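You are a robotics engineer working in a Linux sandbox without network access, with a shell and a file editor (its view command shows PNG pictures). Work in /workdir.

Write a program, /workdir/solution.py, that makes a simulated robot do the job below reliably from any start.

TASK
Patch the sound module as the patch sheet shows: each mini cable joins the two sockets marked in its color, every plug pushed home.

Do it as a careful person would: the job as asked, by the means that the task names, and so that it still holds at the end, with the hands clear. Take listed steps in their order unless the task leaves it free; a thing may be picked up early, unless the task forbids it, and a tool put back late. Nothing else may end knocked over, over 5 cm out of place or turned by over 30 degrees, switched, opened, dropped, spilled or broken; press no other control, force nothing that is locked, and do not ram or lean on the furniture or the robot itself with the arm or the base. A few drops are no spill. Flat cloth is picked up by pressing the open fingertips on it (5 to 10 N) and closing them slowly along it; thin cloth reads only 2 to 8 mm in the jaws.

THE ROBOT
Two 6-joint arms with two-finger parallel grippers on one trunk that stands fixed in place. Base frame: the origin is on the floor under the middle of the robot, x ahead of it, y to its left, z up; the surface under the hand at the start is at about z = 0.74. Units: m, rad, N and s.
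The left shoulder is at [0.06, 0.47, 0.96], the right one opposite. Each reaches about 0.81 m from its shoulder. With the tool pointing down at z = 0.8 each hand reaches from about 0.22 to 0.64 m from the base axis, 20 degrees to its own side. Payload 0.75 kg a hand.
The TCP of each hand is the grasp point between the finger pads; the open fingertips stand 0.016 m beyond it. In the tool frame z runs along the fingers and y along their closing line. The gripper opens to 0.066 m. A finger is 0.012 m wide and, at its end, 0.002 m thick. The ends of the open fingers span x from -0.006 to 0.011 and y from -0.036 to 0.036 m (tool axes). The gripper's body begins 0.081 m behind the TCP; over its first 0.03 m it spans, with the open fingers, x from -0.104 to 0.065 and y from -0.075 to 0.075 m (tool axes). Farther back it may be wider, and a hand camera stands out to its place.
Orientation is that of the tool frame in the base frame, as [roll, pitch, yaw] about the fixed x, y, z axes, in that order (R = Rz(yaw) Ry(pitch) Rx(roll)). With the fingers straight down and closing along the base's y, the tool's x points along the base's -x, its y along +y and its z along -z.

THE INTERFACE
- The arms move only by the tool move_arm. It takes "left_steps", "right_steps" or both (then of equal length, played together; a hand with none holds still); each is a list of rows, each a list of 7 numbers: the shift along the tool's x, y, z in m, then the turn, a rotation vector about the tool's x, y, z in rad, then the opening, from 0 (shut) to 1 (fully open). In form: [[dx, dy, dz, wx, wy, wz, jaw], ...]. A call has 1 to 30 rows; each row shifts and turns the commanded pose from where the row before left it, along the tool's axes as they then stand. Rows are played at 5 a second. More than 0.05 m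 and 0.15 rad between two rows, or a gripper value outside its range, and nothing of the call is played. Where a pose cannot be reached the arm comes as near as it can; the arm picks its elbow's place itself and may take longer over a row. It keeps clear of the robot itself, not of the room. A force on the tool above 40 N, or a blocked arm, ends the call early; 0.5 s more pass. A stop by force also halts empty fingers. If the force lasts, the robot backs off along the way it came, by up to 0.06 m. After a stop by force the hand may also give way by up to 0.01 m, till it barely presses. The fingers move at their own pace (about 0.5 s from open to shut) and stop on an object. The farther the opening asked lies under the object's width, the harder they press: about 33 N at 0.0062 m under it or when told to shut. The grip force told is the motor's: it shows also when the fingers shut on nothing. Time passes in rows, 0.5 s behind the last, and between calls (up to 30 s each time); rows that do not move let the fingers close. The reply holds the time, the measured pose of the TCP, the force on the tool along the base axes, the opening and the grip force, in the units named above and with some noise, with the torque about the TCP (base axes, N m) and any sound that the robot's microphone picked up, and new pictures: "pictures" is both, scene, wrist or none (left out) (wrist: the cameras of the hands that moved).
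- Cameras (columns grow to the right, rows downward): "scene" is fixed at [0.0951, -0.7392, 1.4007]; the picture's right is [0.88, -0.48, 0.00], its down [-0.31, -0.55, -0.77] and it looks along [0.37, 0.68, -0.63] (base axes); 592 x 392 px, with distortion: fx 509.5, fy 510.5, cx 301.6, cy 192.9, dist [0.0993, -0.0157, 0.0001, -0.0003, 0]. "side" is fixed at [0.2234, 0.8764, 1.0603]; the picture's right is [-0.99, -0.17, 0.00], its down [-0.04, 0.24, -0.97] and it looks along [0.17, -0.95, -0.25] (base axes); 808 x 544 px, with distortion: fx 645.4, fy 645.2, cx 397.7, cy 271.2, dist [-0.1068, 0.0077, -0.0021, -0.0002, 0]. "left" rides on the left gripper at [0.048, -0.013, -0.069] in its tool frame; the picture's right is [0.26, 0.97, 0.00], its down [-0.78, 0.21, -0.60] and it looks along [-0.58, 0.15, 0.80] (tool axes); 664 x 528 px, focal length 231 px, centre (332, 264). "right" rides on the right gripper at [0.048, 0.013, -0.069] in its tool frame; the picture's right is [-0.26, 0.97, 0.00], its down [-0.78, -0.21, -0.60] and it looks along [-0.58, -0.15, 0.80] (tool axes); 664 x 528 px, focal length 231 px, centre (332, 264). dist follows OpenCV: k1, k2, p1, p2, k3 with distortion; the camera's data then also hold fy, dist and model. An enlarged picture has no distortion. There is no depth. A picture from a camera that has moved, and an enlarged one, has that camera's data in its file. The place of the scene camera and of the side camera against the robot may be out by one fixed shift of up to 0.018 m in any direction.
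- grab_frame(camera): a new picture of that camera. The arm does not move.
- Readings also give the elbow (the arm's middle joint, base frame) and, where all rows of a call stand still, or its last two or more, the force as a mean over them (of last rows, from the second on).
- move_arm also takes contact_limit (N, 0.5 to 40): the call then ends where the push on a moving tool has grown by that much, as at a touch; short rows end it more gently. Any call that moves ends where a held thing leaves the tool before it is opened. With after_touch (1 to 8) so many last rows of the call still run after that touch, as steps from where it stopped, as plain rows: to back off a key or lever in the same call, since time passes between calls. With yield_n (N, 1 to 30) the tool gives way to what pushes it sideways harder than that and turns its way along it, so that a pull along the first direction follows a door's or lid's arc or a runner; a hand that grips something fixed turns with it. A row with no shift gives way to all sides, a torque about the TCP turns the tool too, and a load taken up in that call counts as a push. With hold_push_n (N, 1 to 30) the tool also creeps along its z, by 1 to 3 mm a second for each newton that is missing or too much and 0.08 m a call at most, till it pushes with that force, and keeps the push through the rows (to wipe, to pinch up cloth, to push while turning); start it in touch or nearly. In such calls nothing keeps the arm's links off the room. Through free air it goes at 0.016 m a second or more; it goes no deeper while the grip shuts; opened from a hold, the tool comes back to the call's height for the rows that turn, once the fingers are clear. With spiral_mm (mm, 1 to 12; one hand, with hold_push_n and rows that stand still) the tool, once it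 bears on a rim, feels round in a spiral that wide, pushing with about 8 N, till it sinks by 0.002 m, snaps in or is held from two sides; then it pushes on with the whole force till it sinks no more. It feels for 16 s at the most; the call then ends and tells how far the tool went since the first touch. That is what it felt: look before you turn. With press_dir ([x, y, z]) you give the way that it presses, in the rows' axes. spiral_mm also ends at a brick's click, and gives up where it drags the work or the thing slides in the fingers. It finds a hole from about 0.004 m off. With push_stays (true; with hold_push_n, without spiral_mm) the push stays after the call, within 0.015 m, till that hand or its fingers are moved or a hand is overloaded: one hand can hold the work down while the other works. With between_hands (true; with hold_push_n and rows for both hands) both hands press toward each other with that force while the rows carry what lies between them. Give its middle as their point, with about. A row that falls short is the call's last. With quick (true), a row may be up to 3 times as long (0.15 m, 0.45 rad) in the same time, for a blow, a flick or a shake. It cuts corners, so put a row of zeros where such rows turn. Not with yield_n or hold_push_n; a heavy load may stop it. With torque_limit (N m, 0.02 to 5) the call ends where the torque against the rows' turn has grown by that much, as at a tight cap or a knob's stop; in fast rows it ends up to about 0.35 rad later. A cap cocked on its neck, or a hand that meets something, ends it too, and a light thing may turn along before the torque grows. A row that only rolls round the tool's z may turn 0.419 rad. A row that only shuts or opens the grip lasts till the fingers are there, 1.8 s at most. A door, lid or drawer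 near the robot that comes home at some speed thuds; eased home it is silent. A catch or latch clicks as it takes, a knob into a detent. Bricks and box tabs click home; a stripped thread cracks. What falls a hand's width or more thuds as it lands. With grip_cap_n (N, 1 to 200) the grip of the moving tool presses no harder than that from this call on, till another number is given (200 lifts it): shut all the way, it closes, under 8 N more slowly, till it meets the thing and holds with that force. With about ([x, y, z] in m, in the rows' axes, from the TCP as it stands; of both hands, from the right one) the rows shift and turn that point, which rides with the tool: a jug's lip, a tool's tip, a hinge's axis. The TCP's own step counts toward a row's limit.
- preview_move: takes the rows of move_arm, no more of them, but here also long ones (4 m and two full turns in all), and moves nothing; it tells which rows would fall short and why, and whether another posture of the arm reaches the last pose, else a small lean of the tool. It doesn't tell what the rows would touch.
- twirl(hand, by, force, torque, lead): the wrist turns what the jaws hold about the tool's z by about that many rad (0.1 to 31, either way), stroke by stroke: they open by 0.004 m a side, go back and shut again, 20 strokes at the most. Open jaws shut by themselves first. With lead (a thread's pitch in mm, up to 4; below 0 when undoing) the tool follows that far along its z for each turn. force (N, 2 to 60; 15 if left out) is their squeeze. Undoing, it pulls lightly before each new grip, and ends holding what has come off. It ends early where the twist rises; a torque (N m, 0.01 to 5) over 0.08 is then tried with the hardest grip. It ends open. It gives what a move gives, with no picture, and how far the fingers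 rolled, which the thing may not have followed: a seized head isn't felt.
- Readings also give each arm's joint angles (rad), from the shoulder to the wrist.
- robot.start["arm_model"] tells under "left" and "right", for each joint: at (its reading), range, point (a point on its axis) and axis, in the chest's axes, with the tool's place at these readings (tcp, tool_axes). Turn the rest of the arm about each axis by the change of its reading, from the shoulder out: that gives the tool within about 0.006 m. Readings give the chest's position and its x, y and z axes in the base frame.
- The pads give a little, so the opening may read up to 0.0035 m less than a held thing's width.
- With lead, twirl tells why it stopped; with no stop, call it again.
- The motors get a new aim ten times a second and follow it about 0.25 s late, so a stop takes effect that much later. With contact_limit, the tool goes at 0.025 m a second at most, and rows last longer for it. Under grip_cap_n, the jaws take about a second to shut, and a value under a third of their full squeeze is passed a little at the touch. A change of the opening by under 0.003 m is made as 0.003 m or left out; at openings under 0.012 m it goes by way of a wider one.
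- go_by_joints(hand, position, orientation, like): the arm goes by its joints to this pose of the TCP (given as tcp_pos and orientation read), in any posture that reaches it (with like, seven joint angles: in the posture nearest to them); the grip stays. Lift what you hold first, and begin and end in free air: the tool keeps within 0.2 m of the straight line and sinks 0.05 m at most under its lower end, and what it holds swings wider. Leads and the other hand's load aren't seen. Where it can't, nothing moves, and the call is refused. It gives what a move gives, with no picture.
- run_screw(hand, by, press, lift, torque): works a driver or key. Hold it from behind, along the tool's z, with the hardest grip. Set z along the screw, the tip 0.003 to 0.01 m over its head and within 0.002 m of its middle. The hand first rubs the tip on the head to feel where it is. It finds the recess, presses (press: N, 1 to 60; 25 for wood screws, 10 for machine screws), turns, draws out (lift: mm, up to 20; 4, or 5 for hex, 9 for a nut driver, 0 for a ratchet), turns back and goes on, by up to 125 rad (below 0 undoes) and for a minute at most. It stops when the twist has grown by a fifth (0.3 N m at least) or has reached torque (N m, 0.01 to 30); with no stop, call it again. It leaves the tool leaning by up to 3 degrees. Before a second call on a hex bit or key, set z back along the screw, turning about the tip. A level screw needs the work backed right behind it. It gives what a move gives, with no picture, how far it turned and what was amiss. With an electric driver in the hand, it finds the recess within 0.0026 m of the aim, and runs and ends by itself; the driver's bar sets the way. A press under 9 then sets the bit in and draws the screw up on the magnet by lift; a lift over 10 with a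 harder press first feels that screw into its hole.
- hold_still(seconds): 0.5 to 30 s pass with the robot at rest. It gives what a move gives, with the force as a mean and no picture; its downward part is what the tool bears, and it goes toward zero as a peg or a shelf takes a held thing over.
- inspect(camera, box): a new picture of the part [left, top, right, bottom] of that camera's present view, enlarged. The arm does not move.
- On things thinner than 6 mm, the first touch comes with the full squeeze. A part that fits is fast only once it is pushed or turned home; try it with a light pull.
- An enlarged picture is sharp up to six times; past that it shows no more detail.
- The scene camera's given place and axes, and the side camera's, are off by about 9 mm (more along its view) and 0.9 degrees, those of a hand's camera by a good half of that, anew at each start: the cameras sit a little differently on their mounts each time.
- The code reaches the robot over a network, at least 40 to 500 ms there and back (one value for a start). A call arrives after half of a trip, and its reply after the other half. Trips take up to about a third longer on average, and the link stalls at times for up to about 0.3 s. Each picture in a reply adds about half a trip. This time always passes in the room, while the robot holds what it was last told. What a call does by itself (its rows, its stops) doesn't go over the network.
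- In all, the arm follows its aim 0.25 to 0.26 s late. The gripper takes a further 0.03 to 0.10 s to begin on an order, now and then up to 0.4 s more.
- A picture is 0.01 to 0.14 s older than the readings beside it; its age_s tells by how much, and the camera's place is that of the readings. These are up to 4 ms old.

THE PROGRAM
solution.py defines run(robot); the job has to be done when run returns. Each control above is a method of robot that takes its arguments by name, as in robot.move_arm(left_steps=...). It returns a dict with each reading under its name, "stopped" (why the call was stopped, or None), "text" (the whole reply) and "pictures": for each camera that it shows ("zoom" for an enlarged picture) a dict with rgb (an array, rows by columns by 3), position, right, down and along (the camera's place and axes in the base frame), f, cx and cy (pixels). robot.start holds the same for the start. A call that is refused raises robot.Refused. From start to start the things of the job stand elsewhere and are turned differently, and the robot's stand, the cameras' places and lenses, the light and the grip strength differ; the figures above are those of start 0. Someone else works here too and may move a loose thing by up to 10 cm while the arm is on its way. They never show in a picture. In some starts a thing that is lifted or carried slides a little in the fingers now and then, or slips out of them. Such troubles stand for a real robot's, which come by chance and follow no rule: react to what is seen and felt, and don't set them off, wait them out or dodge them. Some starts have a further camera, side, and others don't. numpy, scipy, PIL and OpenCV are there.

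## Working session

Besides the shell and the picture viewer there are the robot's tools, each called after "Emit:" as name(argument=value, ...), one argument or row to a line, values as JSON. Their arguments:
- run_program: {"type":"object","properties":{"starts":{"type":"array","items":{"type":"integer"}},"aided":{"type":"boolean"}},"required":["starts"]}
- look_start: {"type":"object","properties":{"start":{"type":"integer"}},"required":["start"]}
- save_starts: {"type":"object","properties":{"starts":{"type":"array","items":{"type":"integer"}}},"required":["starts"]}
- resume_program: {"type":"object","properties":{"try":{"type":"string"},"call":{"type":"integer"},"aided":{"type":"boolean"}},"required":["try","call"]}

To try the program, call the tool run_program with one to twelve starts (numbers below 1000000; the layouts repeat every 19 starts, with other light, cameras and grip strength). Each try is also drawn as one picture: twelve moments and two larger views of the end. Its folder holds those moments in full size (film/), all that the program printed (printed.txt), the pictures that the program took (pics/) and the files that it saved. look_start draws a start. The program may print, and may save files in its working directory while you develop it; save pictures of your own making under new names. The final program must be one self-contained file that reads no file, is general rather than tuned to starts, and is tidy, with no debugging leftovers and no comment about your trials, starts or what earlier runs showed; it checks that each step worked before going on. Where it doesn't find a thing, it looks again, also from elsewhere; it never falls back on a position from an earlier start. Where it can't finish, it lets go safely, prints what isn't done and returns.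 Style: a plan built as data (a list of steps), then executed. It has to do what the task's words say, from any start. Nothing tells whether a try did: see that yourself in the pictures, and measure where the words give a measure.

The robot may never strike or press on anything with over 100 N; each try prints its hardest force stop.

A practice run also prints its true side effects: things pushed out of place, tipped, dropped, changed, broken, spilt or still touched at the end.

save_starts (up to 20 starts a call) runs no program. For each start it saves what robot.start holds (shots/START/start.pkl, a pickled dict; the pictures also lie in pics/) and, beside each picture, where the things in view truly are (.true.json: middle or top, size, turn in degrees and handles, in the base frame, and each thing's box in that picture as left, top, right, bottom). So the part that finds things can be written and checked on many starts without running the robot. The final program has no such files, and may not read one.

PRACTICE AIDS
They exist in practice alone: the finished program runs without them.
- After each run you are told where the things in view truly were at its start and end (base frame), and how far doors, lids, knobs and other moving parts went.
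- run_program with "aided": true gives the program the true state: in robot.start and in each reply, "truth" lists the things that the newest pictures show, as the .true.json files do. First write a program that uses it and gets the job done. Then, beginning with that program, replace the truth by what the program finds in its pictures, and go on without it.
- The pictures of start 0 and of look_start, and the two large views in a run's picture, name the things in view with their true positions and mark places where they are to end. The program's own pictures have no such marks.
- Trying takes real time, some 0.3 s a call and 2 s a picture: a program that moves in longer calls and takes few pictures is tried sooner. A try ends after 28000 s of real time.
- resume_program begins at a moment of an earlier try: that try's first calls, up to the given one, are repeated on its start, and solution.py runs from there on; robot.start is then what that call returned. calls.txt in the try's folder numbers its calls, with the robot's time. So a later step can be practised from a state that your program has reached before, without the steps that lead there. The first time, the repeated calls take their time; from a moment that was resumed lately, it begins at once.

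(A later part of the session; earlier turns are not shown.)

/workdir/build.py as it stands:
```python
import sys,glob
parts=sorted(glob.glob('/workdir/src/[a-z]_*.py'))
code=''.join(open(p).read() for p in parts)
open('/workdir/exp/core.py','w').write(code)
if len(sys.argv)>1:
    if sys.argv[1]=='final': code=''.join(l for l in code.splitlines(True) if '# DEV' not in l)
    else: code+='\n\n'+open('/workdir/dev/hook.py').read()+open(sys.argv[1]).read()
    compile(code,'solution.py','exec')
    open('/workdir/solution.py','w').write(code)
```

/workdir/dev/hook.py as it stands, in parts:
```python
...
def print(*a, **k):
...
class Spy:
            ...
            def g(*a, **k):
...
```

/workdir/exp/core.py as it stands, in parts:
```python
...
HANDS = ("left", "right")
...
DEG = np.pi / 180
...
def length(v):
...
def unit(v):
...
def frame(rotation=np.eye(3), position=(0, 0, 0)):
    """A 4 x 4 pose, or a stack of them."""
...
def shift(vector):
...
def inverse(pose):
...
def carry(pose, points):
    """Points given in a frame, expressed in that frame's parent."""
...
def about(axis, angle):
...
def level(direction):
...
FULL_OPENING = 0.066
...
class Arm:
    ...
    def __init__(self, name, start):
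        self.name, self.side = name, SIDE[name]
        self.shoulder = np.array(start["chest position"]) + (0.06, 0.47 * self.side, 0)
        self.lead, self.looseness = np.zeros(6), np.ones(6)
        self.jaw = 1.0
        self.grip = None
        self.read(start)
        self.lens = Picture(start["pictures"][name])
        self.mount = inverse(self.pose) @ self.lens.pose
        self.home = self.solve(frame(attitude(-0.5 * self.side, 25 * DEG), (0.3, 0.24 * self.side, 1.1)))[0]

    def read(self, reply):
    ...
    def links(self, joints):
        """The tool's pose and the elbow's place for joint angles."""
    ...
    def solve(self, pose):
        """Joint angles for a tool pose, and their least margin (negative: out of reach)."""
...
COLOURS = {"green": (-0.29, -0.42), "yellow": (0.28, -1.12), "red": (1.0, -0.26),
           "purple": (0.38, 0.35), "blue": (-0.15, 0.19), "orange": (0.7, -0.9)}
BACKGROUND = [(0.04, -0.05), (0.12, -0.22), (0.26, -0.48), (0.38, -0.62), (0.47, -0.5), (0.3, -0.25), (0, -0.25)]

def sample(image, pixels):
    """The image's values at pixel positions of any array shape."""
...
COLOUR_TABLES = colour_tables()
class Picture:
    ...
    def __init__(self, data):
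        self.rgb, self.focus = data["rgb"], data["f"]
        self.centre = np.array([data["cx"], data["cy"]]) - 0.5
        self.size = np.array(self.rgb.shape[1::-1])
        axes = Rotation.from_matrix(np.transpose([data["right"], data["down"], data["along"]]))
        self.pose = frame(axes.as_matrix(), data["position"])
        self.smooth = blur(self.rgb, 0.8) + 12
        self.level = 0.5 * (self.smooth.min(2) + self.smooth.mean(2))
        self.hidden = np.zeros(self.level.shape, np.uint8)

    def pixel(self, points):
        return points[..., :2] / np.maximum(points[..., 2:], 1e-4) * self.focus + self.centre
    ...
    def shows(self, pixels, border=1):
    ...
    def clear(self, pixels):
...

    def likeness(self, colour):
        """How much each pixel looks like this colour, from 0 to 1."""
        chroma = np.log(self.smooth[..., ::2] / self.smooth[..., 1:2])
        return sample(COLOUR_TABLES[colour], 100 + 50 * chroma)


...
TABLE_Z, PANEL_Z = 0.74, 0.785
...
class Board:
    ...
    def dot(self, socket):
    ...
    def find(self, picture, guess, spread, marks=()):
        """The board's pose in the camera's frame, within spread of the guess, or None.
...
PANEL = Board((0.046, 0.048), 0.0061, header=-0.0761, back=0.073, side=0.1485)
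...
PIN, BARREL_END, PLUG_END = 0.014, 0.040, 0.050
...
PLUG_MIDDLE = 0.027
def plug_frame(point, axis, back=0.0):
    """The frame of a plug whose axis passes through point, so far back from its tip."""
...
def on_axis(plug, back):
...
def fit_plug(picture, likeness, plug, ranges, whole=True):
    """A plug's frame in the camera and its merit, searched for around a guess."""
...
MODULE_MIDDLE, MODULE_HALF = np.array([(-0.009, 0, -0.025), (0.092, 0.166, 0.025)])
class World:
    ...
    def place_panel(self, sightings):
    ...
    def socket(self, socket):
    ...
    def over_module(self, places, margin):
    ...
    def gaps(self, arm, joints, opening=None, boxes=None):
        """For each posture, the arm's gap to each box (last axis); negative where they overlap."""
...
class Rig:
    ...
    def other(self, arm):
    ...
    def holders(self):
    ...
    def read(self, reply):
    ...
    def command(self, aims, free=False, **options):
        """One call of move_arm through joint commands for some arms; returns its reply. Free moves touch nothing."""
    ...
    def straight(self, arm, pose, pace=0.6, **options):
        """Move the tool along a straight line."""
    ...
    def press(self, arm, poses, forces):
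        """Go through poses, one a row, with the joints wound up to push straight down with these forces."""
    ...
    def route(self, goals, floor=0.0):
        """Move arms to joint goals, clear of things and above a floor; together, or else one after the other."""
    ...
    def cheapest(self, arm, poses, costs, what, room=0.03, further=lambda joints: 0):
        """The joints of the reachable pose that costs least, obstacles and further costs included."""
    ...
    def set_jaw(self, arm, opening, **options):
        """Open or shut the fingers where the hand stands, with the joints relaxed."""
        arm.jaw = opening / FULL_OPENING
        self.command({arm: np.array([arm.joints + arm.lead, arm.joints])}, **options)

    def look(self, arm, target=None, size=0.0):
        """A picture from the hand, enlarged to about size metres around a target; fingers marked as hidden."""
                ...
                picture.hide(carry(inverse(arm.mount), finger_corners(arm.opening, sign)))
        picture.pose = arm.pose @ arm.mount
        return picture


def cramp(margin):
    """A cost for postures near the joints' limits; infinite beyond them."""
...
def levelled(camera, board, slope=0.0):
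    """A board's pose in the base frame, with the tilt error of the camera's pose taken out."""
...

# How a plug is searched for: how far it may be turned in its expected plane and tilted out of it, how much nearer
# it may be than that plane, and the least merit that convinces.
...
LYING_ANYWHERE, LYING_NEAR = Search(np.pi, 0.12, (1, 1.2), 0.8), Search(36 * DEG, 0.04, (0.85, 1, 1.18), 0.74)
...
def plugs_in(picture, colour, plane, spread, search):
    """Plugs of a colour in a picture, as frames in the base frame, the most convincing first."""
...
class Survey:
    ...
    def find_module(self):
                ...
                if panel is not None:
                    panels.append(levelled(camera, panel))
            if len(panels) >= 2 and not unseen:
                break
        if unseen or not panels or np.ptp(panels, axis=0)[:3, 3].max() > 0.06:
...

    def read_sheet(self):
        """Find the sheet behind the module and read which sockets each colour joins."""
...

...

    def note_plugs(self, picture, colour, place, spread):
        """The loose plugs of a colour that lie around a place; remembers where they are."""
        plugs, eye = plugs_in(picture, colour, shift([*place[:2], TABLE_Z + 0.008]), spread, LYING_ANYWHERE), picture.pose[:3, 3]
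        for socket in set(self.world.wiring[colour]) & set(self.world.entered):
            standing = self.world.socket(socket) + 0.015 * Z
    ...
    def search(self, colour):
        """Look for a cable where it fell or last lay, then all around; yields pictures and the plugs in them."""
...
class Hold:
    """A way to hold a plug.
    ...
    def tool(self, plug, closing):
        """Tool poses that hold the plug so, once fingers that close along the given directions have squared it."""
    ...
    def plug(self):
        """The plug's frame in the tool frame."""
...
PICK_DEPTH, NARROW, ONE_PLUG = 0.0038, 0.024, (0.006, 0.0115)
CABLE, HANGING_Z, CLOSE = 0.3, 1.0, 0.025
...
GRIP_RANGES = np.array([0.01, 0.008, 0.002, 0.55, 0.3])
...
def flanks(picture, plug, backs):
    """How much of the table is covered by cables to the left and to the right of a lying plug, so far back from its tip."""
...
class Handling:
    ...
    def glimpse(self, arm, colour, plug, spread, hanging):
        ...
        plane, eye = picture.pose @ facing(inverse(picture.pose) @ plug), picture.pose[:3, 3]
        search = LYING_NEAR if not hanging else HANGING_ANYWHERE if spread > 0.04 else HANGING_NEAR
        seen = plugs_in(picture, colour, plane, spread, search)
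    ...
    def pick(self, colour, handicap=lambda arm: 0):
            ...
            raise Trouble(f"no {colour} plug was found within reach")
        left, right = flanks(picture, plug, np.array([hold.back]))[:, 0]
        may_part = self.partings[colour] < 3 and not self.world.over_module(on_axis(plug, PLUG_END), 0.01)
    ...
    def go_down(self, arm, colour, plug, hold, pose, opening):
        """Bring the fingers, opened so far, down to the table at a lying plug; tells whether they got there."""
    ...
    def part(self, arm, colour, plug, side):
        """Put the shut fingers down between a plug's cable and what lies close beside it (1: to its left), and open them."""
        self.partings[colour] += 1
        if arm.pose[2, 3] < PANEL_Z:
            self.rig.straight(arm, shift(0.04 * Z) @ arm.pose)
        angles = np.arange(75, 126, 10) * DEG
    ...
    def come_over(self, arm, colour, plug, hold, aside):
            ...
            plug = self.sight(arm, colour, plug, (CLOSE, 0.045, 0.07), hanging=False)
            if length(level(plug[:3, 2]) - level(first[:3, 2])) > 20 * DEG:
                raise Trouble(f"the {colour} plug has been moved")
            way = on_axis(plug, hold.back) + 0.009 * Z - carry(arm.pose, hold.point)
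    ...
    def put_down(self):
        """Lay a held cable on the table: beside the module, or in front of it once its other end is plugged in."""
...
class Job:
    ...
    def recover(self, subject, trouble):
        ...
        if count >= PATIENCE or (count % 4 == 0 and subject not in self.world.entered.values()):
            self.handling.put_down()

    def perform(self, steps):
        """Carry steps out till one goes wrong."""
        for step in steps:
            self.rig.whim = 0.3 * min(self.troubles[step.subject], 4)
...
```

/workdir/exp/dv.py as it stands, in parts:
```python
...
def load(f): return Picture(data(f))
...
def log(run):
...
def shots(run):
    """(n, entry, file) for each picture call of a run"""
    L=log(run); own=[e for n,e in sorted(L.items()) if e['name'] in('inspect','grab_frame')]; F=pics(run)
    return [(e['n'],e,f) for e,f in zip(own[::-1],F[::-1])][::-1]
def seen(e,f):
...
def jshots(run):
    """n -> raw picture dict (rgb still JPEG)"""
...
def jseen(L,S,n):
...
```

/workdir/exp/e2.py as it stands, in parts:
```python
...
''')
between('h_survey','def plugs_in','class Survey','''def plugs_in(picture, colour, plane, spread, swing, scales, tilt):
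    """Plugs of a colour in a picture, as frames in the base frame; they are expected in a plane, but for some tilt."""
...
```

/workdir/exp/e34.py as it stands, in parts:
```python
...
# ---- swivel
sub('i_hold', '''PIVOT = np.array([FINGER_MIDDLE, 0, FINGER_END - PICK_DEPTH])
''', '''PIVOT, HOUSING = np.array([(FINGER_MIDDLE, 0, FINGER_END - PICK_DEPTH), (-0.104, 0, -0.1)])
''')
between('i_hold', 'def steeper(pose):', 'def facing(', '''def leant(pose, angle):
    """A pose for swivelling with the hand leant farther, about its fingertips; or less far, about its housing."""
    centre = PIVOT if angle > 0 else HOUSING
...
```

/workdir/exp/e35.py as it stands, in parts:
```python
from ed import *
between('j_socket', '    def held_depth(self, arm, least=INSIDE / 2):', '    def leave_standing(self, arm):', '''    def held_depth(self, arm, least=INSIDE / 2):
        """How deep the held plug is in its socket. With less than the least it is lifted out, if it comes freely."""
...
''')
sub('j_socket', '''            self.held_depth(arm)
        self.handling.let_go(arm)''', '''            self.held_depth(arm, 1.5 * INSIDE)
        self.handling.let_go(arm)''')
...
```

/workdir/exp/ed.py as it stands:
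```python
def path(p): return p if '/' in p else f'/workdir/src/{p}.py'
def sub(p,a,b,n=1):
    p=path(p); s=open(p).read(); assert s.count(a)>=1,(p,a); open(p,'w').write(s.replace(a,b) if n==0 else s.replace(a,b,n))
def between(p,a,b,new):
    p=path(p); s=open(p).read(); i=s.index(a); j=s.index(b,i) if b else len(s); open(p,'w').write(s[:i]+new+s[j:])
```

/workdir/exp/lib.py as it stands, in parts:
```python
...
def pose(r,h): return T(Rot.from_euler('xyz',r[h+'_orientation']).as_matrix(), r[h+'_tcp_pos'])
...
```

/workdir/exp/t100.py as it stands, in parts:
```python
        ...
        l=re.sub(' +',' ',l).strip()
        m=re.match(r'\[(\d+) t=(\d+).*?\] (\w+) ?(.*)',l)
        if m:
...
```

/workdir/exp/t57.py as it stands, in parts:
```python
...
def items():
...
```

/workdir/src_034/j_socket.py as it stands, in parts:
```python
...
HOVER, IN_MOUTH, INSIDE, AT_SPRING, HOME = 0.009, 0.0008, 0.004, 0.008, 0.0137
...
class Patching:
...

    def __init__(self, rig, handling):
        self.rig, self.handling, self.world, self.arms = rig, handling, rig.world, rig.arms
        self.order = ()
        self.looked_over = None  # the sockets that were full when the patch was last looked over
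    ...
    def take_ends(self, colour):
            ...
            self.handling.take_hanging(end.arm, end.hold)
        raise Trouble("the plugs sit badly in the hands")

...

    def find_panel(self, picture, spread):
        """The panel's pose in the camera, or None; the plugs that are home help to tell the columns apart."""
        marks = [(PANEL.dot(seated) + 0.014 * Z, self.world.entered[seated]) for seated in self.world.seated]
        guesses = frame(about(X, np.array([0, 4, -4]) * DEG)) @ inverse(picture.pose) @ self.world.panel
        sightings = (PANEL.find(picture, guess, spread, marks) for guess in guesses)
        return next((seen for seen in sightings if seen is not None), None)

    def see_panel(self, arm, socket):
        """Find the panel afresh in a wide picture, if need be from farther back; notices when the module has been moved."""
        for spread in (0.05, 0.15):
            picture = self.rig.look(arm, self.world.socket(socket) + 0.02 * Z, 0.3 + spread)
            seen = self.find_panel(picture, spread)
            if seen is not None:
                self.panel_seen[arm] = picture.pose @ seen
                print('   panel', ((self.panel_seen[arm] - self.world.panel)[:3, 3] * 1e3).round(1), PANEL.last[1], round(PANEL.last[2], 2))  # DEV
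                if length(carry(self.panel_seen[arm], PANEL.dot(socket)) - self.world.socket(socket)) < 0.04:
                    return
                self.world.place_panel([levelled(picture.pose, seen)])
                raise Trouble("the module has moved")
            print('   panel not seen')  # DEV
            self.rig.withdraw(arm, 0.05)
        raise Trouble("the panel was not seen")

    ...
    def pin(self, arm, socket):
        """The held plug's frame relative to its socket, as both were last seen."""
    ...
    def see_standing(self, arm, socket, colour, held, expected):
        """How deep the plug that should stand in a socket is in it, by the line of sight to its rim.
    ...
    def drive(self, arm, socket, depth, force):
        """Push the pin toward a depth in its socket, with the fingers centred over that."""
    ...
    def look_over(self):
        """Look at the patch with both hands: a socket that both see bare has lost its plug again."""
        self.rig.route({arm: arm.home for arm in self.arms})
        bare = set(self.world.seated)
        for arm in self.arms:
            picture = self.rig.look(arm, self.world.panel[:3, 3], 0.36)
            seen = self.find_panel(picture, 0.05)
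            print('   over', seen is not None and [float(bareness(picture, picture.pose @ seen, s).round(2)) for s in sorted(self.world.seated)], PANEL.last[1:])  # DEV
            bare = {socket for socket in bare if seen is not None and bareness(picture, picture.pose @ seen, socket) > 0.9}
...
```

View /workdir/v/a.png

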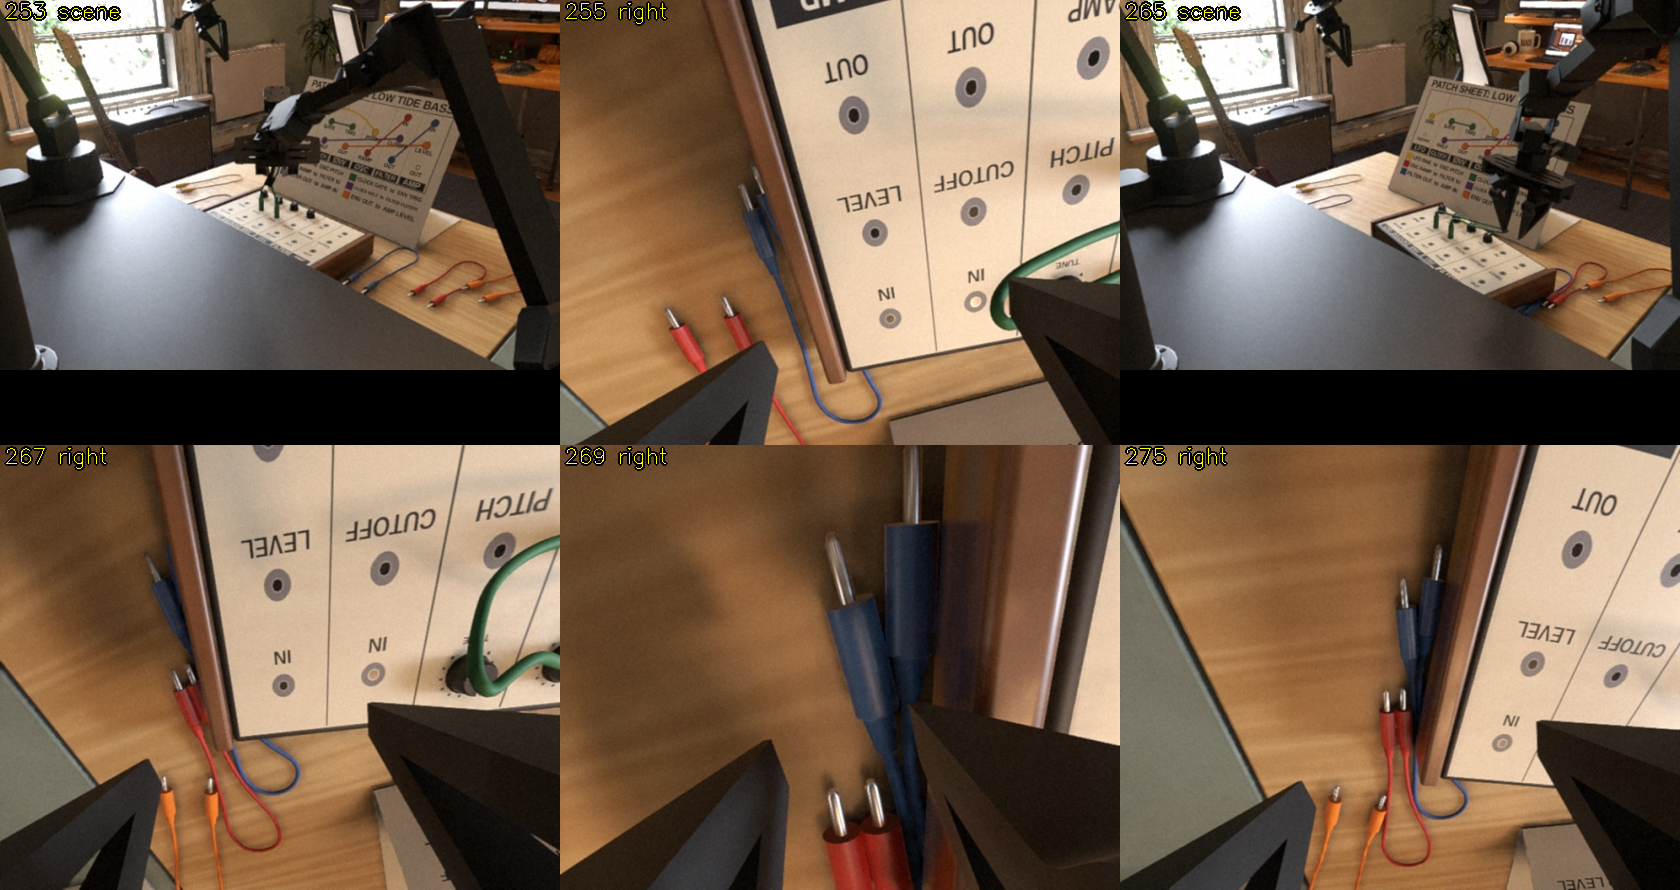

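```bash
cd /workdir; python3 build.py; cd exp; cat > t104.py <<'E'
from dv import *
import os
rows=[]
for d in sorted(glob.glob('/workdir/runs/034_*')):
    run=os.path.basename(d); L=log(run); S=jshots(run); cast={}
    ns=[n for n in sorted(S) if S[n]['cam'] in HANDS and n in L]
    for n in ns[:4]:
        if L[n]['name']!='grab_frame': continue
        a,p=jseen(L,S,n); seen=PANEL.find(p,inverse(p.pose)@shift((0.43,0,PANEL_Z)),0.17)
        if seen is None or a.name in cast: continue
        px=p.pixel(carry(seen,PANEL.dots+(0.012,0.015,0))); v=sample(p.smooth,px[p.shows(px)]); cast[a.name]=np.median(np.log(v[:,::2]/v[:,1:2]),0); cast[a.name+'v']=np.median(v[:,1])
    for n in ns:
        e=L[n]; g=[x for x in e['arms'] if x['name']==S[n]['cam']][0]['grip']
        if not g or e['name']!='inspect' or g['merit']<.85 or g['socket']: continue
        a,p=jseen(L,S,n); px=p.pixel(carry(inverse(a.mount),on_axis(a.grip.plug,np.linspace(.017,.024,8))))
        if not (p.shows(px)&p.clear(px)).all(): continue
        v=sample(p.smooth,px); rows.append((run,a.name,g['colour'],*np.median(np.log(v[:,::2]/v[:,1:2]),0),*cast.get(a.name,(np.nan,np.nan)),np.median(v[:,1])))
    print(run,{k:np.round(v,2).tolist() for k,v in cast.items()},flush=True)
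pickle.dump(rows,open('cast.pkl','wb'))
for c in COLOURS:
    R=[r for r in rows if r[2]==c]; keys=sorted({r[:2] for r in R}); M=np.array([np.median([r[3:] for r in R if r[:2]==k],0) for k in keys]); M=M[~np.isnan(M).any(1)]
    print(c,len(M),'mean',M[:,:2].mean(0).round(2),'sd',M[:,:2].std(0).round(3),'slopes',[round(np.polyfit(M[:,2+i],M[:,i],1)[0],2) for i in (0,1)],'sd after',[(M[:,:2]-k*M[:,2:4]).std(0).round(3) for k in (.6,1)],'cast',M[:,2:4].mean(0).round(2),'level',M[:,4].mean().round())
LAY=pickle.load(open('lay.pkl','rb'))
print([round(1e3*min((abs(carry(inverse(L['panel']),np.array(p))[:2]-MODULE_MIDDLE[:2])-MODULE_HALF[:2]).max() for v in L['plugs'].values() for p,y in v.items() if 0) if 0 else 1e3*min((abs(carry(inverse(L['panel']),np.array(p))[:2]-MODULE_MIDDLE[:2])-MODULE_HALF[:2]).max() for v in L['plugs'].values() for p,y in v.values())) for L in (LAY[n] for n in range(19))])
E
time python3 t104.py
```

```text
034_start59 {'left': [0.09000000357627869, -0.18000000715255737], 'leftv': 223.0, 'right': [0.07999999821186066, -0.1899999976158142], 'rightv': 246.02999877929688}
034_start61 {'left': [0.14000000059604645, -0.23000000417232513], 'leftv': 193.64999389648438, 'right': [0.12999999523162842, -0.23000000417232513], 'rightv': 221.82000732421875}
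034_start62 {'left': [0.09000000357627869, -0.17000000178813934], 'leftv': 196.47000122070312, 'right': [0.11999999731779099, -0.1899999976158142], 'rightv': 211.0}
034_start63 {'left': [0.18000000715255737, -0.3100000023841858], 'leftv': 181.6300048828125, 'right': [0.23000000417232513, -0.3100000023841858], 'rightv': 195.74000549316406}
034_start64 {'left': [0.07000000029802322, -0.2199999988079071], 'leftv': 248.88999938964844, 'right': [0.12999999523162842, -0.23999999463558197], 'rightv': 199.0800018310547}
034_start65 {'left': [0.15000000596046448, -0.25999999046325684], 'leftv': 226.5399932861328, 'right': [0.11999999731779099, -0.25999999046325684], 'rightv': 215.9600067138672}
034_start66 {'left': [0.07999999821186066, -0.15000000596046448], 'leftv': 228.2899932861328, 'right': [0.03999999910593033, -0.12999999523162842], 'rightv': 254.8300018310547}
034_start67 {'left': [0.019999999552965164, -0.27000001072883606], 'leftv': 259.6499938964844, 'right': [0.09000000357627869, -0.25], 'rightv': 222.92999267578125}
034_start68 {'left': [0.05999999865889549, -0.17000000178813934], 'leftv': 250.11000061035156, 'right': [0.03999999910593033, -0.10000000149011612], 'rightv': 256.9800109863281}
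034_start69 {'left': [0.07999999821186066, -0.2199999988079071], 'leftv': 234.3000030517578, 'right': [0.07000000029802322, -0.2199999988079071], 'rightv': 248.1199951171875}
034_start70 {'left': [0.12999999523162842, -0.23999999463558197], 'leftv': 198.97999572753906, 'right': [0.18000000715255737, -0.27000001072883606], 'rightv': 211.25999450683594}
034_start71 {'left': [0.15000000596046448, -0.25999999046325684], 'leftv': 200.97999572753906, 'right': [0.15000000596046448, -0.27000001072883606], 'rightv': 203.61000061035156}
green 24 mean [-0.22 -0.47] sd [0.063 0.079] slopes [np.float64(0.89), np.float64(1.09)] sd after [array([0.046, 0.06 ], dtype=float32), array([0.044, 0.055], dtype=float32)] cast [ 0.11 -0.22] level 57.0
yellow 22 mean [ 0.29 -1.1 ] sd [0.044 0.075] slopes [np.float64(0.53), np.float64(0.68)] sd after [array([0.036, 0.068], dtype=float32), array([0.043, 0.069], dtype=float32)] cast [ 0.11 -0.23] level 82.0
red 22 mean [ 0.92 -0.31] sd [0.046 0.052] slopes [np.float64(0.32), np.float64(0.87)] sd after [array([0.046, 0.032], dtype=float32), array([0.055, 0.03 ], dtype=float32)] cast [ 0.11 -0.23] level 33.0
purple 22 mean [0.4  0.21] sd [0.041 0.08 ] slopes [np.float64(0.56), np.float64(0.88)] sd after [array([0.03 , 0.068], dtype=float32), array([0.037, 0.067], dtype=float32)] cast [ 0.11 -0.23] level 36.0
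blue 22 mean [-0.09  0.14] sd [0.06  0.065] slopes [np.float64(0.75), np.float64(0.86)] sd after [array([0.047, 0.052], dtype=float32), array([0.048, 0.05 ], dtype=float32)] cast [ 0.11 -0.23] level 40.0
orange 22 mean [ 0.66 -0.84] sd [0.041 0.094] slopes [np.float64(0.48), np.float64(1.28)] sd after [array([0.034, 0.078], dtype=float32), array([0.043, 0.072], dtype=float32)] cast [ 0.11 -0.23] level 47.0Traceback (most recent call last):
  File "/workdir/exp/t104.py", line 24, in <module>
    print([round(1e3*min((abs(carry(inverse(L['panel']),np.array(p))[:2]-MODULE_MIDDLE[:2])-MODULE_HALF[:2]).max() for v in L['plugs'].values() for p,y in v.items() if 0) if 0 else 1e3*min((abs(carry(inverse(L['panel']),np.array(p))[:2]-MODULE_MIDDLE[:2])-MODULE_HALF[:2]).max() for v in L['plugs'].values() for p,y in v.values())) for L in (LAY[n] for n in range(19))])
                                                                                                                                                                                         ~~~^^^^^^^^^^^^^^^^^^^^^^^^^^^^^^^^^^^^^^^^^^^^^^^^^^^^^^^^^^^^^^^^^^^^^^^^^^^^^^^^^^^^^^^^^^^^^^^^^^^^^^^^^^^^^^^^^^^^^^^^^^^^^^^^^^^^^^^^^^^^^^
  File "/workdir/exp/t104.py", line 24, in <genexpr>
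    print([round(1e3*min((abs(carry(inverse(L['panel']),np.array(p))[:2]-MODULE_MIDDLE[:2])-MODULE_HALF[:2]).max() for v in L['plugs'].values() for p,y in v.items() if 0) if 0 else 1e3*min((abs(carry(inverse(L['panel']),np.array(p))[:2]-MODULE_MIDDLE[:2])-MODULE_HALF[:2]).max() for v in L['plugs'].values() for p,y in v.values())) for L in (LAY[n] for n in range(19))])
                                                                                                                                                                                                                                                                                                                        ^^^
TypeError: cannot unpack non-iterable float object

real	0m57.794s
user	0m56.664s
sys	0m1.904s
```

```bash
cd /workdir; cat > /tmp/e1.py <<'E'
import sys; sys.path.insert(0,'/workdir/exp')
from ed import *
# tint
sub('c_picture','''        self.hidden = np.zeros(self.level.shape, np.uint8)
''','''        self.hidden = np.zeros(self.level.shape, np.uint8)
        self.tint = 0.0  # the colour cast, as a chroma
''')
sub('c_picture','''    def likeness(self, colour):
        """How much each pixel looks like this colour, from 0 to 1."""
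        chroma = np.log(self.smooth[..., ::2] / self.smooth[..., 1:2])
        return sample(COLOUR_TABLES[colour], 100 + 50 * chroma)
''','''    def chroma(self):
        return np.log(self.smooth[..., ::2] / self.smooth[..., 1:2]) - self.tint

    def likeness(self, colour):
        """How much each pixel looks like this colour, from 0 to 1."""
        return sample(COLOUR_TABLES[colour], 100 + 50 * self.chroma())
''')
sub('c_picture','''BACKGROUND = [''','''CREAM = (0.1, -0.21)  # the panel's face
BACKGROUND = [''')
sub('b_arm','''        self.mount = inverse(self.pose) @ self.lens.pose
''','''        self.mount, self.tint = inverse(self.pose) @ self.lens.pose, 0.0
''')
sub('g_rig','''        picture.pose = arm.pose @ arm.mount
''','''        picture.pose, picture.tint = arm.pose @ arm.mount, arm.tint
''')
sub('h_survey','''# How a plug is searched for''','''def warm_cast(picture, panel):
    """How much warmer than its own cream the panel looks. Glare makes it look cooler, so that is not counted."""
    face = sample(picture.chroma() + picture.tint, picture.pixel(carry(panel, PANEL.dots + (0.012, 0.015, 0))))
    return 0.85 * np.clip(np.median(face, 0) - CREAM, (0, -0.2), (0.2, 0))


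# How a plug is searched for''')
sub('h_survey','''                    panels.append(levelled(camera, panel))
''','''                    panels.append(levelled(camera, panel))
                    arm.tint = warm_cast(picture, panel)
''')
# jaw clip
sub('g_rig','''        arm.jaw = opening / FULL_OPENING
        self.command(''','''        arm.jaw = min(1.0, opening / FULL_OPENING)
        self.command(''')
E
python3 /tmp/e1.py; python3 build.py; cd exp; cat > t105.py <<'E'
from dv import *
import os
for run in sys.argv[1:]:
    L=log(run); S=jshots(run); tint={}
    ns=[n for n in sorted(S) if S[n]['cam'] in HANDS and n in L]
    for n in ns[:4]:
        if L[n]['name']!='grab_frame': continue
        a,p=jseen(L,S,n); seen=PANEL.find(p,inverse(p.pose)@shift((0.43,0,PANEL_Z)),0.17)
        if seen is not None: tint[a.name]=warm_cast(p,seen)
    print(run,tint); out={}
    for n in ns:
        e=L[n]; g=[x for x in e['arms'] if x['name']==S[n]['cam']][0]['grip']
        if not g or e['name']!='inspect' or g['socket'] or len(out.get((g['colour'],S[n]['cam']),[]))>=4: continue
        a,p=jseen(L,S,n); tool=inverse(a.mount); along,across=about(Y,np.arctan2(g['plug'][0,2],g['plug'][2,2]))[:,[2,0]].T
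        ranges=GRIP_RANGES[:,None]*[along,across,Y,across,Y]@tool[:3,:3].T; m=[]
        for t in (0.0,tint[a.name]):
            p.tint=t; m.append(fit_plug(p,p.likeness(g['colour']),tool@g['plug'],ranges)[1])
        out.setdefault((g['colour'],a.name),[]).append(m)
    for k,v in out.items(): print('  ',k,np.mean(v,0).round(2),np.min(v,0).round(2))
LAY=pickle.load(open('lay.pkl','rb'))
print([round(1e3*min((abs(carry(inverse(L['panel']),np.array(p))[:2]-MODULE_MIDDLE[:2])-MODULE_HALF[:2]).max() for v in L['plugs'].values() for p,y in v.values())) for L in (LAY[n] for n in range(19))] if 0 else LAY[0]['plugs']['blue'])
E
python3 t105.py 034_start63 > /tmp/a.txt & python3 t105.py 034_start70 034_start71; wait; cat /tmp/a.txt
```

```text
034_start70 {'left': array([ 0.0281, -0.0253]), 'right': array([ 0.072, -0.055])}
   ('green', 'left') [1.02 1.02] [0.98 0.99]
   ('green', 'right') [1.11 1.18] [0.93 1.01]
   ('yellow', 'left') [1.02 1.02] [1. 1.]
   ('yellow', 'right') [1.07 1.08] [1.02 1.03]
   ('red', 'right') [1.06 1.06] [0.97 0.97]
   ('red', 'left') [1.22 1.22] [1.19 1.19]
   ('purple', 'left') [1.05 1.05] [0.98 0.98]
   ('purple', 'right') [1.09 1.14] [0.95 1.01]
   ('blue', 'right') [1.11 1.14] [0.86 0.87]
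   ('blue', 'left') [1.05 1.08] [0.97 1.  ]
   ('orange', 'right') [1.05 1.04] [0.97 0.96]
   ('orange', 'left') [1.   0.98] [0.9  0.87]
034_start71 {'left': array([ 0.0391, -0.0442]), 'right': array([ 0.0385, -0.0493])}
   ('green', 'left') [1.02 1.06] [0.93 0.97]
   ('green', 'right') [1.05 1.08] [0.89 0.94]
   ('yellow', 'left') [1.07 1.07] [1. 1.]
   ('yellow', 'right') [1.09 1.1 ] [1.05 1.05]
   ('red', 'right') [1.06 1.06] [0.98 0.98]
   ('red', 'left') [1.24 1.24] [1.22 1.22]
   ('purple', 'left') [1.14 1.15] [1.02 1.02]
   ('purple', 'right') [1.04 1.06] [0.92 0.96]
   ('blue', 'right') [1.09 1.09] [1.03 1.03]
   ('blue', 'left') [1.17 1.22] [1.08 1.13]
   ('orange', 'right') [1.01 1.  ] [0.92 0.92]
   ('orange', 'left') [1.19 1.17] [1.16 1.13]
{(0.406, -0.2, 0.745): -110.0, (0.393, -0.236, 0.745): -110.0}
034_start63 {'left': array([ 0.0718, -0.0812]), 'right': array([ 0.1081, -0.0822])}
   ('green', 'left') [1.04 1.05] [0.98 0.98]
   ('green', 'right') [0.99 1.12] [0.91 1.08]
   ('yellow', 'left') [0.97 0.97] [0.94 0.94]
   ('yellow', 'right') [0.95 0.97] [0.93 0.93]
   ('red', 'right') [1.01 1.01] [0.96 0.96]
   ('red', 'left') [1.17 1.17] [1.09 1.09]
   ('purple', 'left') [0.98 1.  ] [0.93 0.93]
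   ('purple', 'right') [0.89 0.95] [0.78 0.84]
   ('blue', 'right') [1.02 1.03] [0.95 0.96]
   ('blue', 'left') [1.03 1.18] [0.89 1.08]
   ('orange', 'right') [0.98 0.97] [0.92 0.92]
   ('orange', 'left') [1.13 1.06] [1.08 0.98]
{(0.406, -0.2, 0.745): -110.0, (0.393, -0.236, 0.745): -110.0}
```

```bash
cd /workdir/exp; python3 -c "
from dv import *
LAY=pickle.load(open('lay.pkl','rb'))
print([round(1e3*min((abs(carry(inverse(L['panel']),np.array(p))[:2]-MODULE_MIDDLE[:2])-MODULE_HALF[:2]).max() for v in L['plugs'].values() for p in v)) for L in (LAY[n] for n in range(19))])
"; cd ..; grep -n "over_module" src/*.py | cut -c1-200; for s in 59 61 62 63 64 65 67 68 69 70 71; do python3 - <<E
import re
t=open('runs/034_start$s/out.txt').read()
out=[]
for m in re.finditer(r"   pick \[.*?\] \w+ \[(.*?)\].*?\n(?:   flanks.*\n)(?:\[.*part.*\n)?((?:   over.*\n|   not seen.*\n)+)",t):
    p=[float(x) for x in m[1].split()]
    q=[[float(x) for x in o.split()] for o in re.findall(r"over \[.*?\] \[(.*?)\]",m[2])]
    if q: out.append((round(1e3*((q[0][0]-p[0])**2+(q[0][1]-p[1])**2)**.5),round(1e3*max([0]+[((a[0]-b[0])**2+(a[1]-b[1])**2)**.5 for a,b in zip(q,q[1:])]))))
print($s,out)
E
done
```

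```text
[26, 35, 18, 43, 22, 26, 33, 60, 26, 16, 50, 21, 34, 27, 12, 40, 49, 33, 40]
src/f_world.py:32:    def over_module(self, places, margin):
src/h_survey.py:133:            self.rig.route({arm: self.view(arm, place, 0.22 if self.world.over_module(place, 0.03) else 0.15), other: other.home})
src/i_hold.py:236:        may_part = self.partings[colour] < 3 and not self.world.over_module(on_axis(plug, PLUG_END), 0.01)
src/i_hold.py:331:        costs = (15 * length(places - place) + clutter(places) + 99 * self.world.over_module(places, 0.018)
59 [(42, 5), (1, 6), (1, 1), (4, 1), (3, 0), (5, 2), (5, 2)]
61 [(2, 4), (6, 2), (14, 2), (4, 2), (25, 4), (13, 2)]
62 [(6, 3), (6, 1), (3, 2), (7, 3), (2, 5), (3, 2)]
63 [(3, 1), (3, 2), (4, 2), (3, 2), (1, 2), (1, 1)]
64 [(3, 1), (2, 2), (2, 1), (9, 3), (1, 1), (15, 3), (7, 3), (3, 4)]
65 [(7, 2), (7, 3), (0, 3), (1, 1), (8, 3), (2, 1)]
67 [(6, 2), (3, 1), (2, 1), (4, 2), (2, 1), (2, 0)]
68 [(15, 3), (13, 4), (2, 3), (5, 4), (32, 3), (11, 6), (3, 1), (4, 1)]
69 [(9, 6), (18, 5), (9, 3), (7, 3), (4, 3), (5, 3)]
70 [(1, 1), (3, 1), (6, 1), (3, 1), (6, 1), (5, 2)]
71 [(4, 1), (3, 2), (3, 2), (4, 1), (3, 2), (3, 2)]
```

```bash
cd /workdir/exp; cat > t106.py <<'E'
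from dv import *
import core
def merits(run,ns,colour,near=None):
    L=log(run); S=jshots(run)
    for n in ns:
        if n not in S or S[n]['cam']=='scene': continue
        a,p=jseen(L,S,n)
        ray=p.pose[:3,:3]@p.ray(p.size/2.); place=p.pose[:3,3]+ray*(TABLE_Z+.008-p.pose[2,3])/ray[2]
        plugs_in(p,colour,shift(place),0.16,LYING_ANYWHERE)
        print(run,n,place.round(2),[(round(float(m),2),(p.pose@pl)[:3,3].round(3).tolist()) for pl,m in plugs_in.last if m>.45])
merits('034_start66',[255,267,275,277,279,281,283,289,293,297,303,356,358,360,362],'blue')
t=open('/workdir/runs/034_start69/out.txt').read(); i=t.index('no yellow plug'); a=re.findall(r'\[(\d+) t=',t[:i])[-1]; b=re.findall(r'\[(\d+) t=',t[i:])[2]
merits('034_start69',range(int(a),int(b)),'yellow')
E
python3 t106.py
```

```text
034_start66 255 [ 0.32 -0.1   0.75] [(0.98, [0.286, -0.147, 0.733])]
034_start66 267 [ 0.35 -0.16  0.75] [(0.88, [0.271, -0.214, 0.737])]
034_start66 275 [ 0.31 -0.21  0.75] [(0.69, [0.256, -0.193, 0.756]), (0.69, [0.256, -0.21, 0.819]), (0.71, [0.359, -0.208, 0.747])]
034_start66 277 [0.28 0.41 0.75] []
034_start66 279 [ 0.3  -0.2   0.75] [(0.69, [0.261, -0.211, 0.831]), (0.69, [0.36, -0.207, 0.743])]
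034_start66 281 [0.19 0.29 0.75] []
034_start66 283 [ 0.21 -0.11  0.75] []
034_start66 289 [ 0.43 -0.17  0.75] []
034_start66 293 [ 0.22 -0.33  0.75] [(0.73, [0.25, -0.184, 0.738]), (0.61, [0.319, -0.215, 0.793])]
034_start66 297 [ 0.39 -0.35  0.75] []
034_start66 358 [ 0.3  -0.21  0.75] [(0.68, [0.263, -0.209, 0.834]), (0.68, [0.257, -0.194, 0.764]), (0.65, [0.368, -0.205, 0.742]), (0.72, [0.293, -0.206, 0.759])]
034_start66 360 [0.28 0.41 0.75] []
034_start66 362 [ 0.3  -0.21  0.75] [(0.74, [0.266, -0.194, 0.821])]
034_start69 125 [0.53 0.21 0.75] [(0.55, [0.402, 0.291, 0.75])]
034_start69 127 [ 0.41 -0.38  0.75] []
034_start69 129 [0.41 0.13 0.75] [(0.79, [0.315, 0.285, 0.722]), (0.55, [0.36, 0.292, 0.764])]
034_start69 131 [ 0.34 -0.27  0.75] []
034_start69 133 [ 0.37 -0.07  0.75] []
034_start69 135 [0.65 0.16 0.75] []
034_start69 137 [ 0.55 -0.38  0.75] []
034_start69 139 [0.46 0.35 0.75] [(0.62, [0.381, 0.251, 0.766]), (0.52, [0.368, 0.297, 0.764]), (0.47, [0.51, 0.256, 0.766])]
034_start69 141 [ 0.3  -0.49  0.75] []
034_start69 143 [0.63 0.35 0.75] []
034_start69 145 [ 0.47 -0.55  0.75] []
034_start69 147 [ 0.52 -0.02  0.75] []
034_start69 149 [ 0.49 -0.17  0.75] []
034_start69 152 [0.53 0.21 0.75] [(0.56, [0.401, 0.289, 0.753]), (0.55, [0.417, 0.254, 0.777]), (0.45, [0.488, 0.239, 0.751])]
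034_start69 154 [ 0.41 -0.38  0.75] []
034_start69 156 [0.41 0.14 0.75] [(0.95, [0.318, 0.265, 0.752]), (0.78, [0.318, 0.322, 0.728])]
034_start69 158 [0.35 0.26 0.75] [(0.85, [0.325, 0.263, 0.747]), (0.82, [0.331, 0.308, 0.723])]
034_start69 160 [0.35 0.26 0.75] [(0.94, [0.327, 0.264, 0.748]), (0.84, [0.328, 0.302, 0.749])]
034_start69 162 [0.35 0.26 0.75] [(0.99, [0.329, 0.265, 0.748]), (0.77, [0.332, 0.311, 0.731])]
034_start69 164 [0.36 0.26 0.75] [(0.92, [0.328, 0.265, 0.746]), (0.72, [0.389, 0.311, 0.72])]
```

```bash
cd /workdir; cat > /tmp/e2.py <<'E'
import sys; sys.path.insert(0,'/workdir/exp')
from ed import *
# ---- survey: panel finding, overviews, check_module, lenience
between('j_socket','    def find_panel(self, picture, spread):','    def see_panel(self','')
sub('j_socket','seen = self.find_panel(picture, spread)','seen = self.survey.find_panel(picture, spread)')
sub('j_socket','''    def __init__(self, rig, handling):
        self.rig, self.handling, self.world, self.arms = rig, handling, rig.world, rig.arms
''','''    def __init__(self, rig, handling):
        self.rig, self.handling, self.survey, self.world, self.arms = rig, handling, handling.survey, rig.world, rig.arms
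''')
between('j_socket','''        self.rig.route({arm: arm.home for arm in self.arms})
        bare = set(self.world.seated)''','''            print('   over', seen''','''        bare = set(self.world.seated)
        for picture, seen in self.survey.overviews(0.05):
''')
sub('h_survey','''    def read_sheet(self):''','''    def find_panel(self, picture, spread):
        """The panel's pose in the camera, or None; the plugs that are home help to tell the columns apart."""
        marks = [(PANEL.dot(seated) + 0.014 * Z, self.world.entered[seated]) for seated in self.world.seated]
        guesses = frame(about(X, np.array([0, 4, -4]) * DEG)) @ inverse(picture.pose) @ self.world.panel
        sightings = (PANEL.find(picture, guess, spread, marks) for guess in guesses)
        return next((seen for seen in sightings if seen is not None), None)

    def overviews(self, spread):
        """From each hand's home, a picture of the module and the panel's pose in it, or None."""
        self.rig.route({arm: arm.home for arm in self.arms})
        pictures = [self.rig.look(arm, self.world.panel[:3, 3], 0.31 + spread) for arm in self.arms]
        return [(picture, self.find_panel(picture, spread)) for picture in pictures]

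    def check_module(self):
        """Note the module's new place, if both hands see that it has been moved."""
        panels = [levelled(picture.pose, seen) for picture, seen in self.overviews(0.15) if seen is not None]
        moves = [(panel - self.world.panel)[:2, 3] for panel in panels]
        print('   module', np.round(moves, 3).tolist())  # DEV
        if len(moves) == 2 and length(moves[0] - moves[1]) < 0.035 and length(np.mean(moves, 0)) > 0.02:
            self.world.place_panel(panels)

    def read_sheet(self):''')
sub('h_survey','''    def note_plugs(self, picture, colour, place, spread):
        """The loose plugs of a colour that lie around a place; remembers where they are."""
        plugs, eye = plugs_in(picture, colour, shift([*place[:2], TABLE_Z + 0.008]), spread, LYING_ANYWHERE), picture.pose[:3, 3]
''','''    def lenient(self, search):
        """A search that is more easily convinced after trouble: plugs that touch each other show badly."""
        return search._replace(merit=search.merit - 0.11 * self.rig.whim)

    def note_plugs(self, picture, colour, place, spread):
        """The loose plugs of a colour that lie around a place; remembers where they are."""
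        plane, eye = shift([*place[:2], TABLE_Z + 0.008]), picture.pose[:3, 3]
        plugs = plugs_in(picture, colour, plane, spread, self.lenient(LYING_ANYWHERE))
        # A loose plug lies low, unless it lies on the module; and it is not the one that stands in a socket.
        plugs = [plug for plug in plugs if plug[2, 3] < PANEL_Z or self.world.over_module(on_axis(plug, PLUG_MIDDLE), 0.01)]
''')
sub('i_hold','search = LYING_NEAR if not hanging','search = self.survey.lenient(LYING_NEAR) if not hanging')
# ---- recover
sub('k_job','''            self.handling.put_down()

''','''            self.handling.put_down()
        if self.patching.order and not self.rig.holders():
            self.survey.check_module()

''')
# ---- wrong plug
sub('i_hold','''            if length(level(plug[:3, 2]) - level(first[:3, 2])) > 20 * DEG:
''','''            if length(level(plug[:3, 2]) - level(first[:3, 2])) > 20 * DEG or length((plug - first)[:2, 3]) > 0.028:
''')
# ---- rake
between('i_hold','''        left, right = flanks(picture, plug, np.array([hold.back]))[:, 0]''','''        print('   flanks\'''','''        left, right = flanks(picture, plug, np.array([hold.back]))[:, 0] + 2 * self.walls(plug)
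        may_part = self.partings[colour] < 4 and on_axis(plug, PLUG_END)[2] < TABLE_Z + 0.028
''')
sub('i_hold','''    def pick(self, colour, handicap''','''    def walls(self, plug):
        """Whether the module stands close beside a plug on the table: to its left, and to its right."""
        sides = on_axis(plug, PLUG_MIDDLE) + np.outer((0.022, -0.022), unit(np.cross(Z, plug[:3, 2])))
        return self.world.over_module(sides, 0) & (on_axis(plug, PLUG_END)[2] < TABLE_Z + 0.028)

    def pick(self, colour, handicap''')
sub('i_hold','''        self.rig.route({arm: arm.solve(shift(0.05 * Z) @ pose)[0], other: other.home})
''','''        self.rig.route({arm: arm.solve(shift(0.05 * np.cross(pose[:3, 1], level(plug[:3, 2]))) @ pose)[0], other: other.home})
''')
between('i_hold','''    def part(self, arm, colour, plug, side):''','''    def draw_forward''','''    def part(self, arm, colour, plug, side):
        """Put the shut fingers down between a plug's cable and what lies close beside it (1: to its left), and open them.

        At the module they lean away from its wall instead, and rake the plug out.
        """
        self.partings[colour] += 1
        if arm.pose[2, 3] < PANEL_Z:
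            self.rig.straight(arm, shift(0.04 * Z) @ arm.pose)
        angles, right, raking = np.arange(75, 126, 10) * DEG, unit(np.cross(plug[:3, 2], Z)), self.walls(plug).any()
        behind = Hold(angles, PLUG_END + 0.008, PICK_DEPTH)
        behind.point += 0 if raking else 0.0045 * side * Y
        poses = behind.tool(plug, about(plug[:3, 2], raking * side * RAKE_LEAN) @ right)
        joints = self.rig.cheapest(arm, poses, abs(angles - 90 * DEG) + cramp(arm.solve(shift(0.06 * Z) @ poses)[1]), "the plugs")
        self.go_down(arm, colour, plug, behind, arm.links(joints)[0], 0)
        if raking:
            self.rig.press(arm, shift(np.outer(np.linspace(0.005, 0.05, 10), side * right)) @ arm.pose, np.ones(10))
        else:
            self.rig.set_jaw(arm, np.clip(2 * self.world.gaps(arm, arm.joints, 0.02)[1:].min(), NARROW, 0.05))
        self.rig.straight(arm, shift(0.05 * Z) @ arm.pose, pace=0.4)

''')
sub('i_hold','''CABLE, HANGING_Z, CLOSE = 0.3, 1.0, 0.025
''','''CABLE, HANGING_Z, CLOSE, RAKE_LEAN = 0.3, 1.0, 0.025, 35 * DEG
''')
# ---- finishing push
sub('j_socket','''    def push_home(self, end):''','''    def press_down(self, arm, socket):
        """A plug snaps in a little before it is fully down: push on till both its rim and the hand show that it is."""
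        for force in (34, 37):
            depth = self.see_standing(arm, socket, arm.grip.colour, arm.grip.plug, PIN)
            if -self.pin(arm, socket)[2, 3] > PIN + (0.0003 if depth > HOME else 0.0035):
                return
            self.drive(arm, socket, PIN + 0.001, force)
        self.see_standing(arm, socket, arm.grip.colour, arm.grip.plug, PIN)  # DEV

    def push_home(self, end):''')
sub('j_socket','''        self.rig.snapped = False
        self.see_standing(arm, socket, colour, arm.grip.plug, PIN)  # DEV
''','''        with contextlib.suppress(Trouble):
            self.press_down(arm, socket)
        self.rig.snapped = False
''')
E
python3 /tmp/e2.py; python3 build.py; sed -n '/def push_home/,/^$/p;/def look_over/,$p' src/j_socket.py; python3 - <<'E'
import sys; sys.path.insert(0,'/workdir/exp')
from dv import *
a=unit(np.array([-1.,.1,0])); plug=plug_frame(np.array([.3,-.2,.745]),a,.027); right=unit(np.cross(a,Z))
for side in (1,-1):
    p=Hold(np.array([90*DEG]),.058,PICK_DEPTH).tool(plug,about(a,side*RAKE_LEAN)@right)[0]
    print(side,'left',-right,'z',p[:3,2],'up',np.cross(p[:3,1],a))
E
```

```text
    def push_home(self, end):
        """Push the entered plug home and let go of it. One that keeps jamming has a cable under it, and is pulled out."""
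        arm, socket = end.arm, end.socket
        colour = self.world.entered[socket]
        self.pushes[arm, socket] += 1
        if arm.grip and not arm.grip.firm(arm.side):
            self.leave_standing(arm)
        if not self.snaps_in(end):
            self.pull_out(arm)
            raise Trouble(f"the {colour} plug is jammed")
        self.world.seated.add(socket)
        with contextlib.suppress(Trouble):
            self.press_down(arm, socket)
        self.rig.snapped = False
        self.handling.let_go(arm)
        self.rig.withdraw(arm, 0.03)
        self.rig.straight(arm, shift(0.07 * Z) @ arm.pose)

    def look_over(self):
        """Look at the patch with both hands: a socket that both see bare has lost its plug again."""
        bare = set(self.world.seated)
        for picture, seen in self.survey.overviews(0.05):
            print('   over', seen is not None and [float(bareness(picture, picture.pose @ seen, s).round(2)) for s in sorted(self.world.seated)], PANEL.last[1:])  # DEV
            bare = {socket for socket in bare if seen is not None and bareness(picture, picture.pose @ seen, socket) > 0.9}
        for socket in bare:
            self.world.forget(socket)
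        self.looked_over = set(self.world.seated)
1 left [-0.0995 -0.995   0.    ] z [-0.0571 -0.5707 -0.8192] up [0.0571 0.5707 0.8192]
-1 left [-0.0995 -0.995   0.    ] z [ 0.0571  0.5707 -0.8192] up [-0.0571 -0.5707  0.8192]
```

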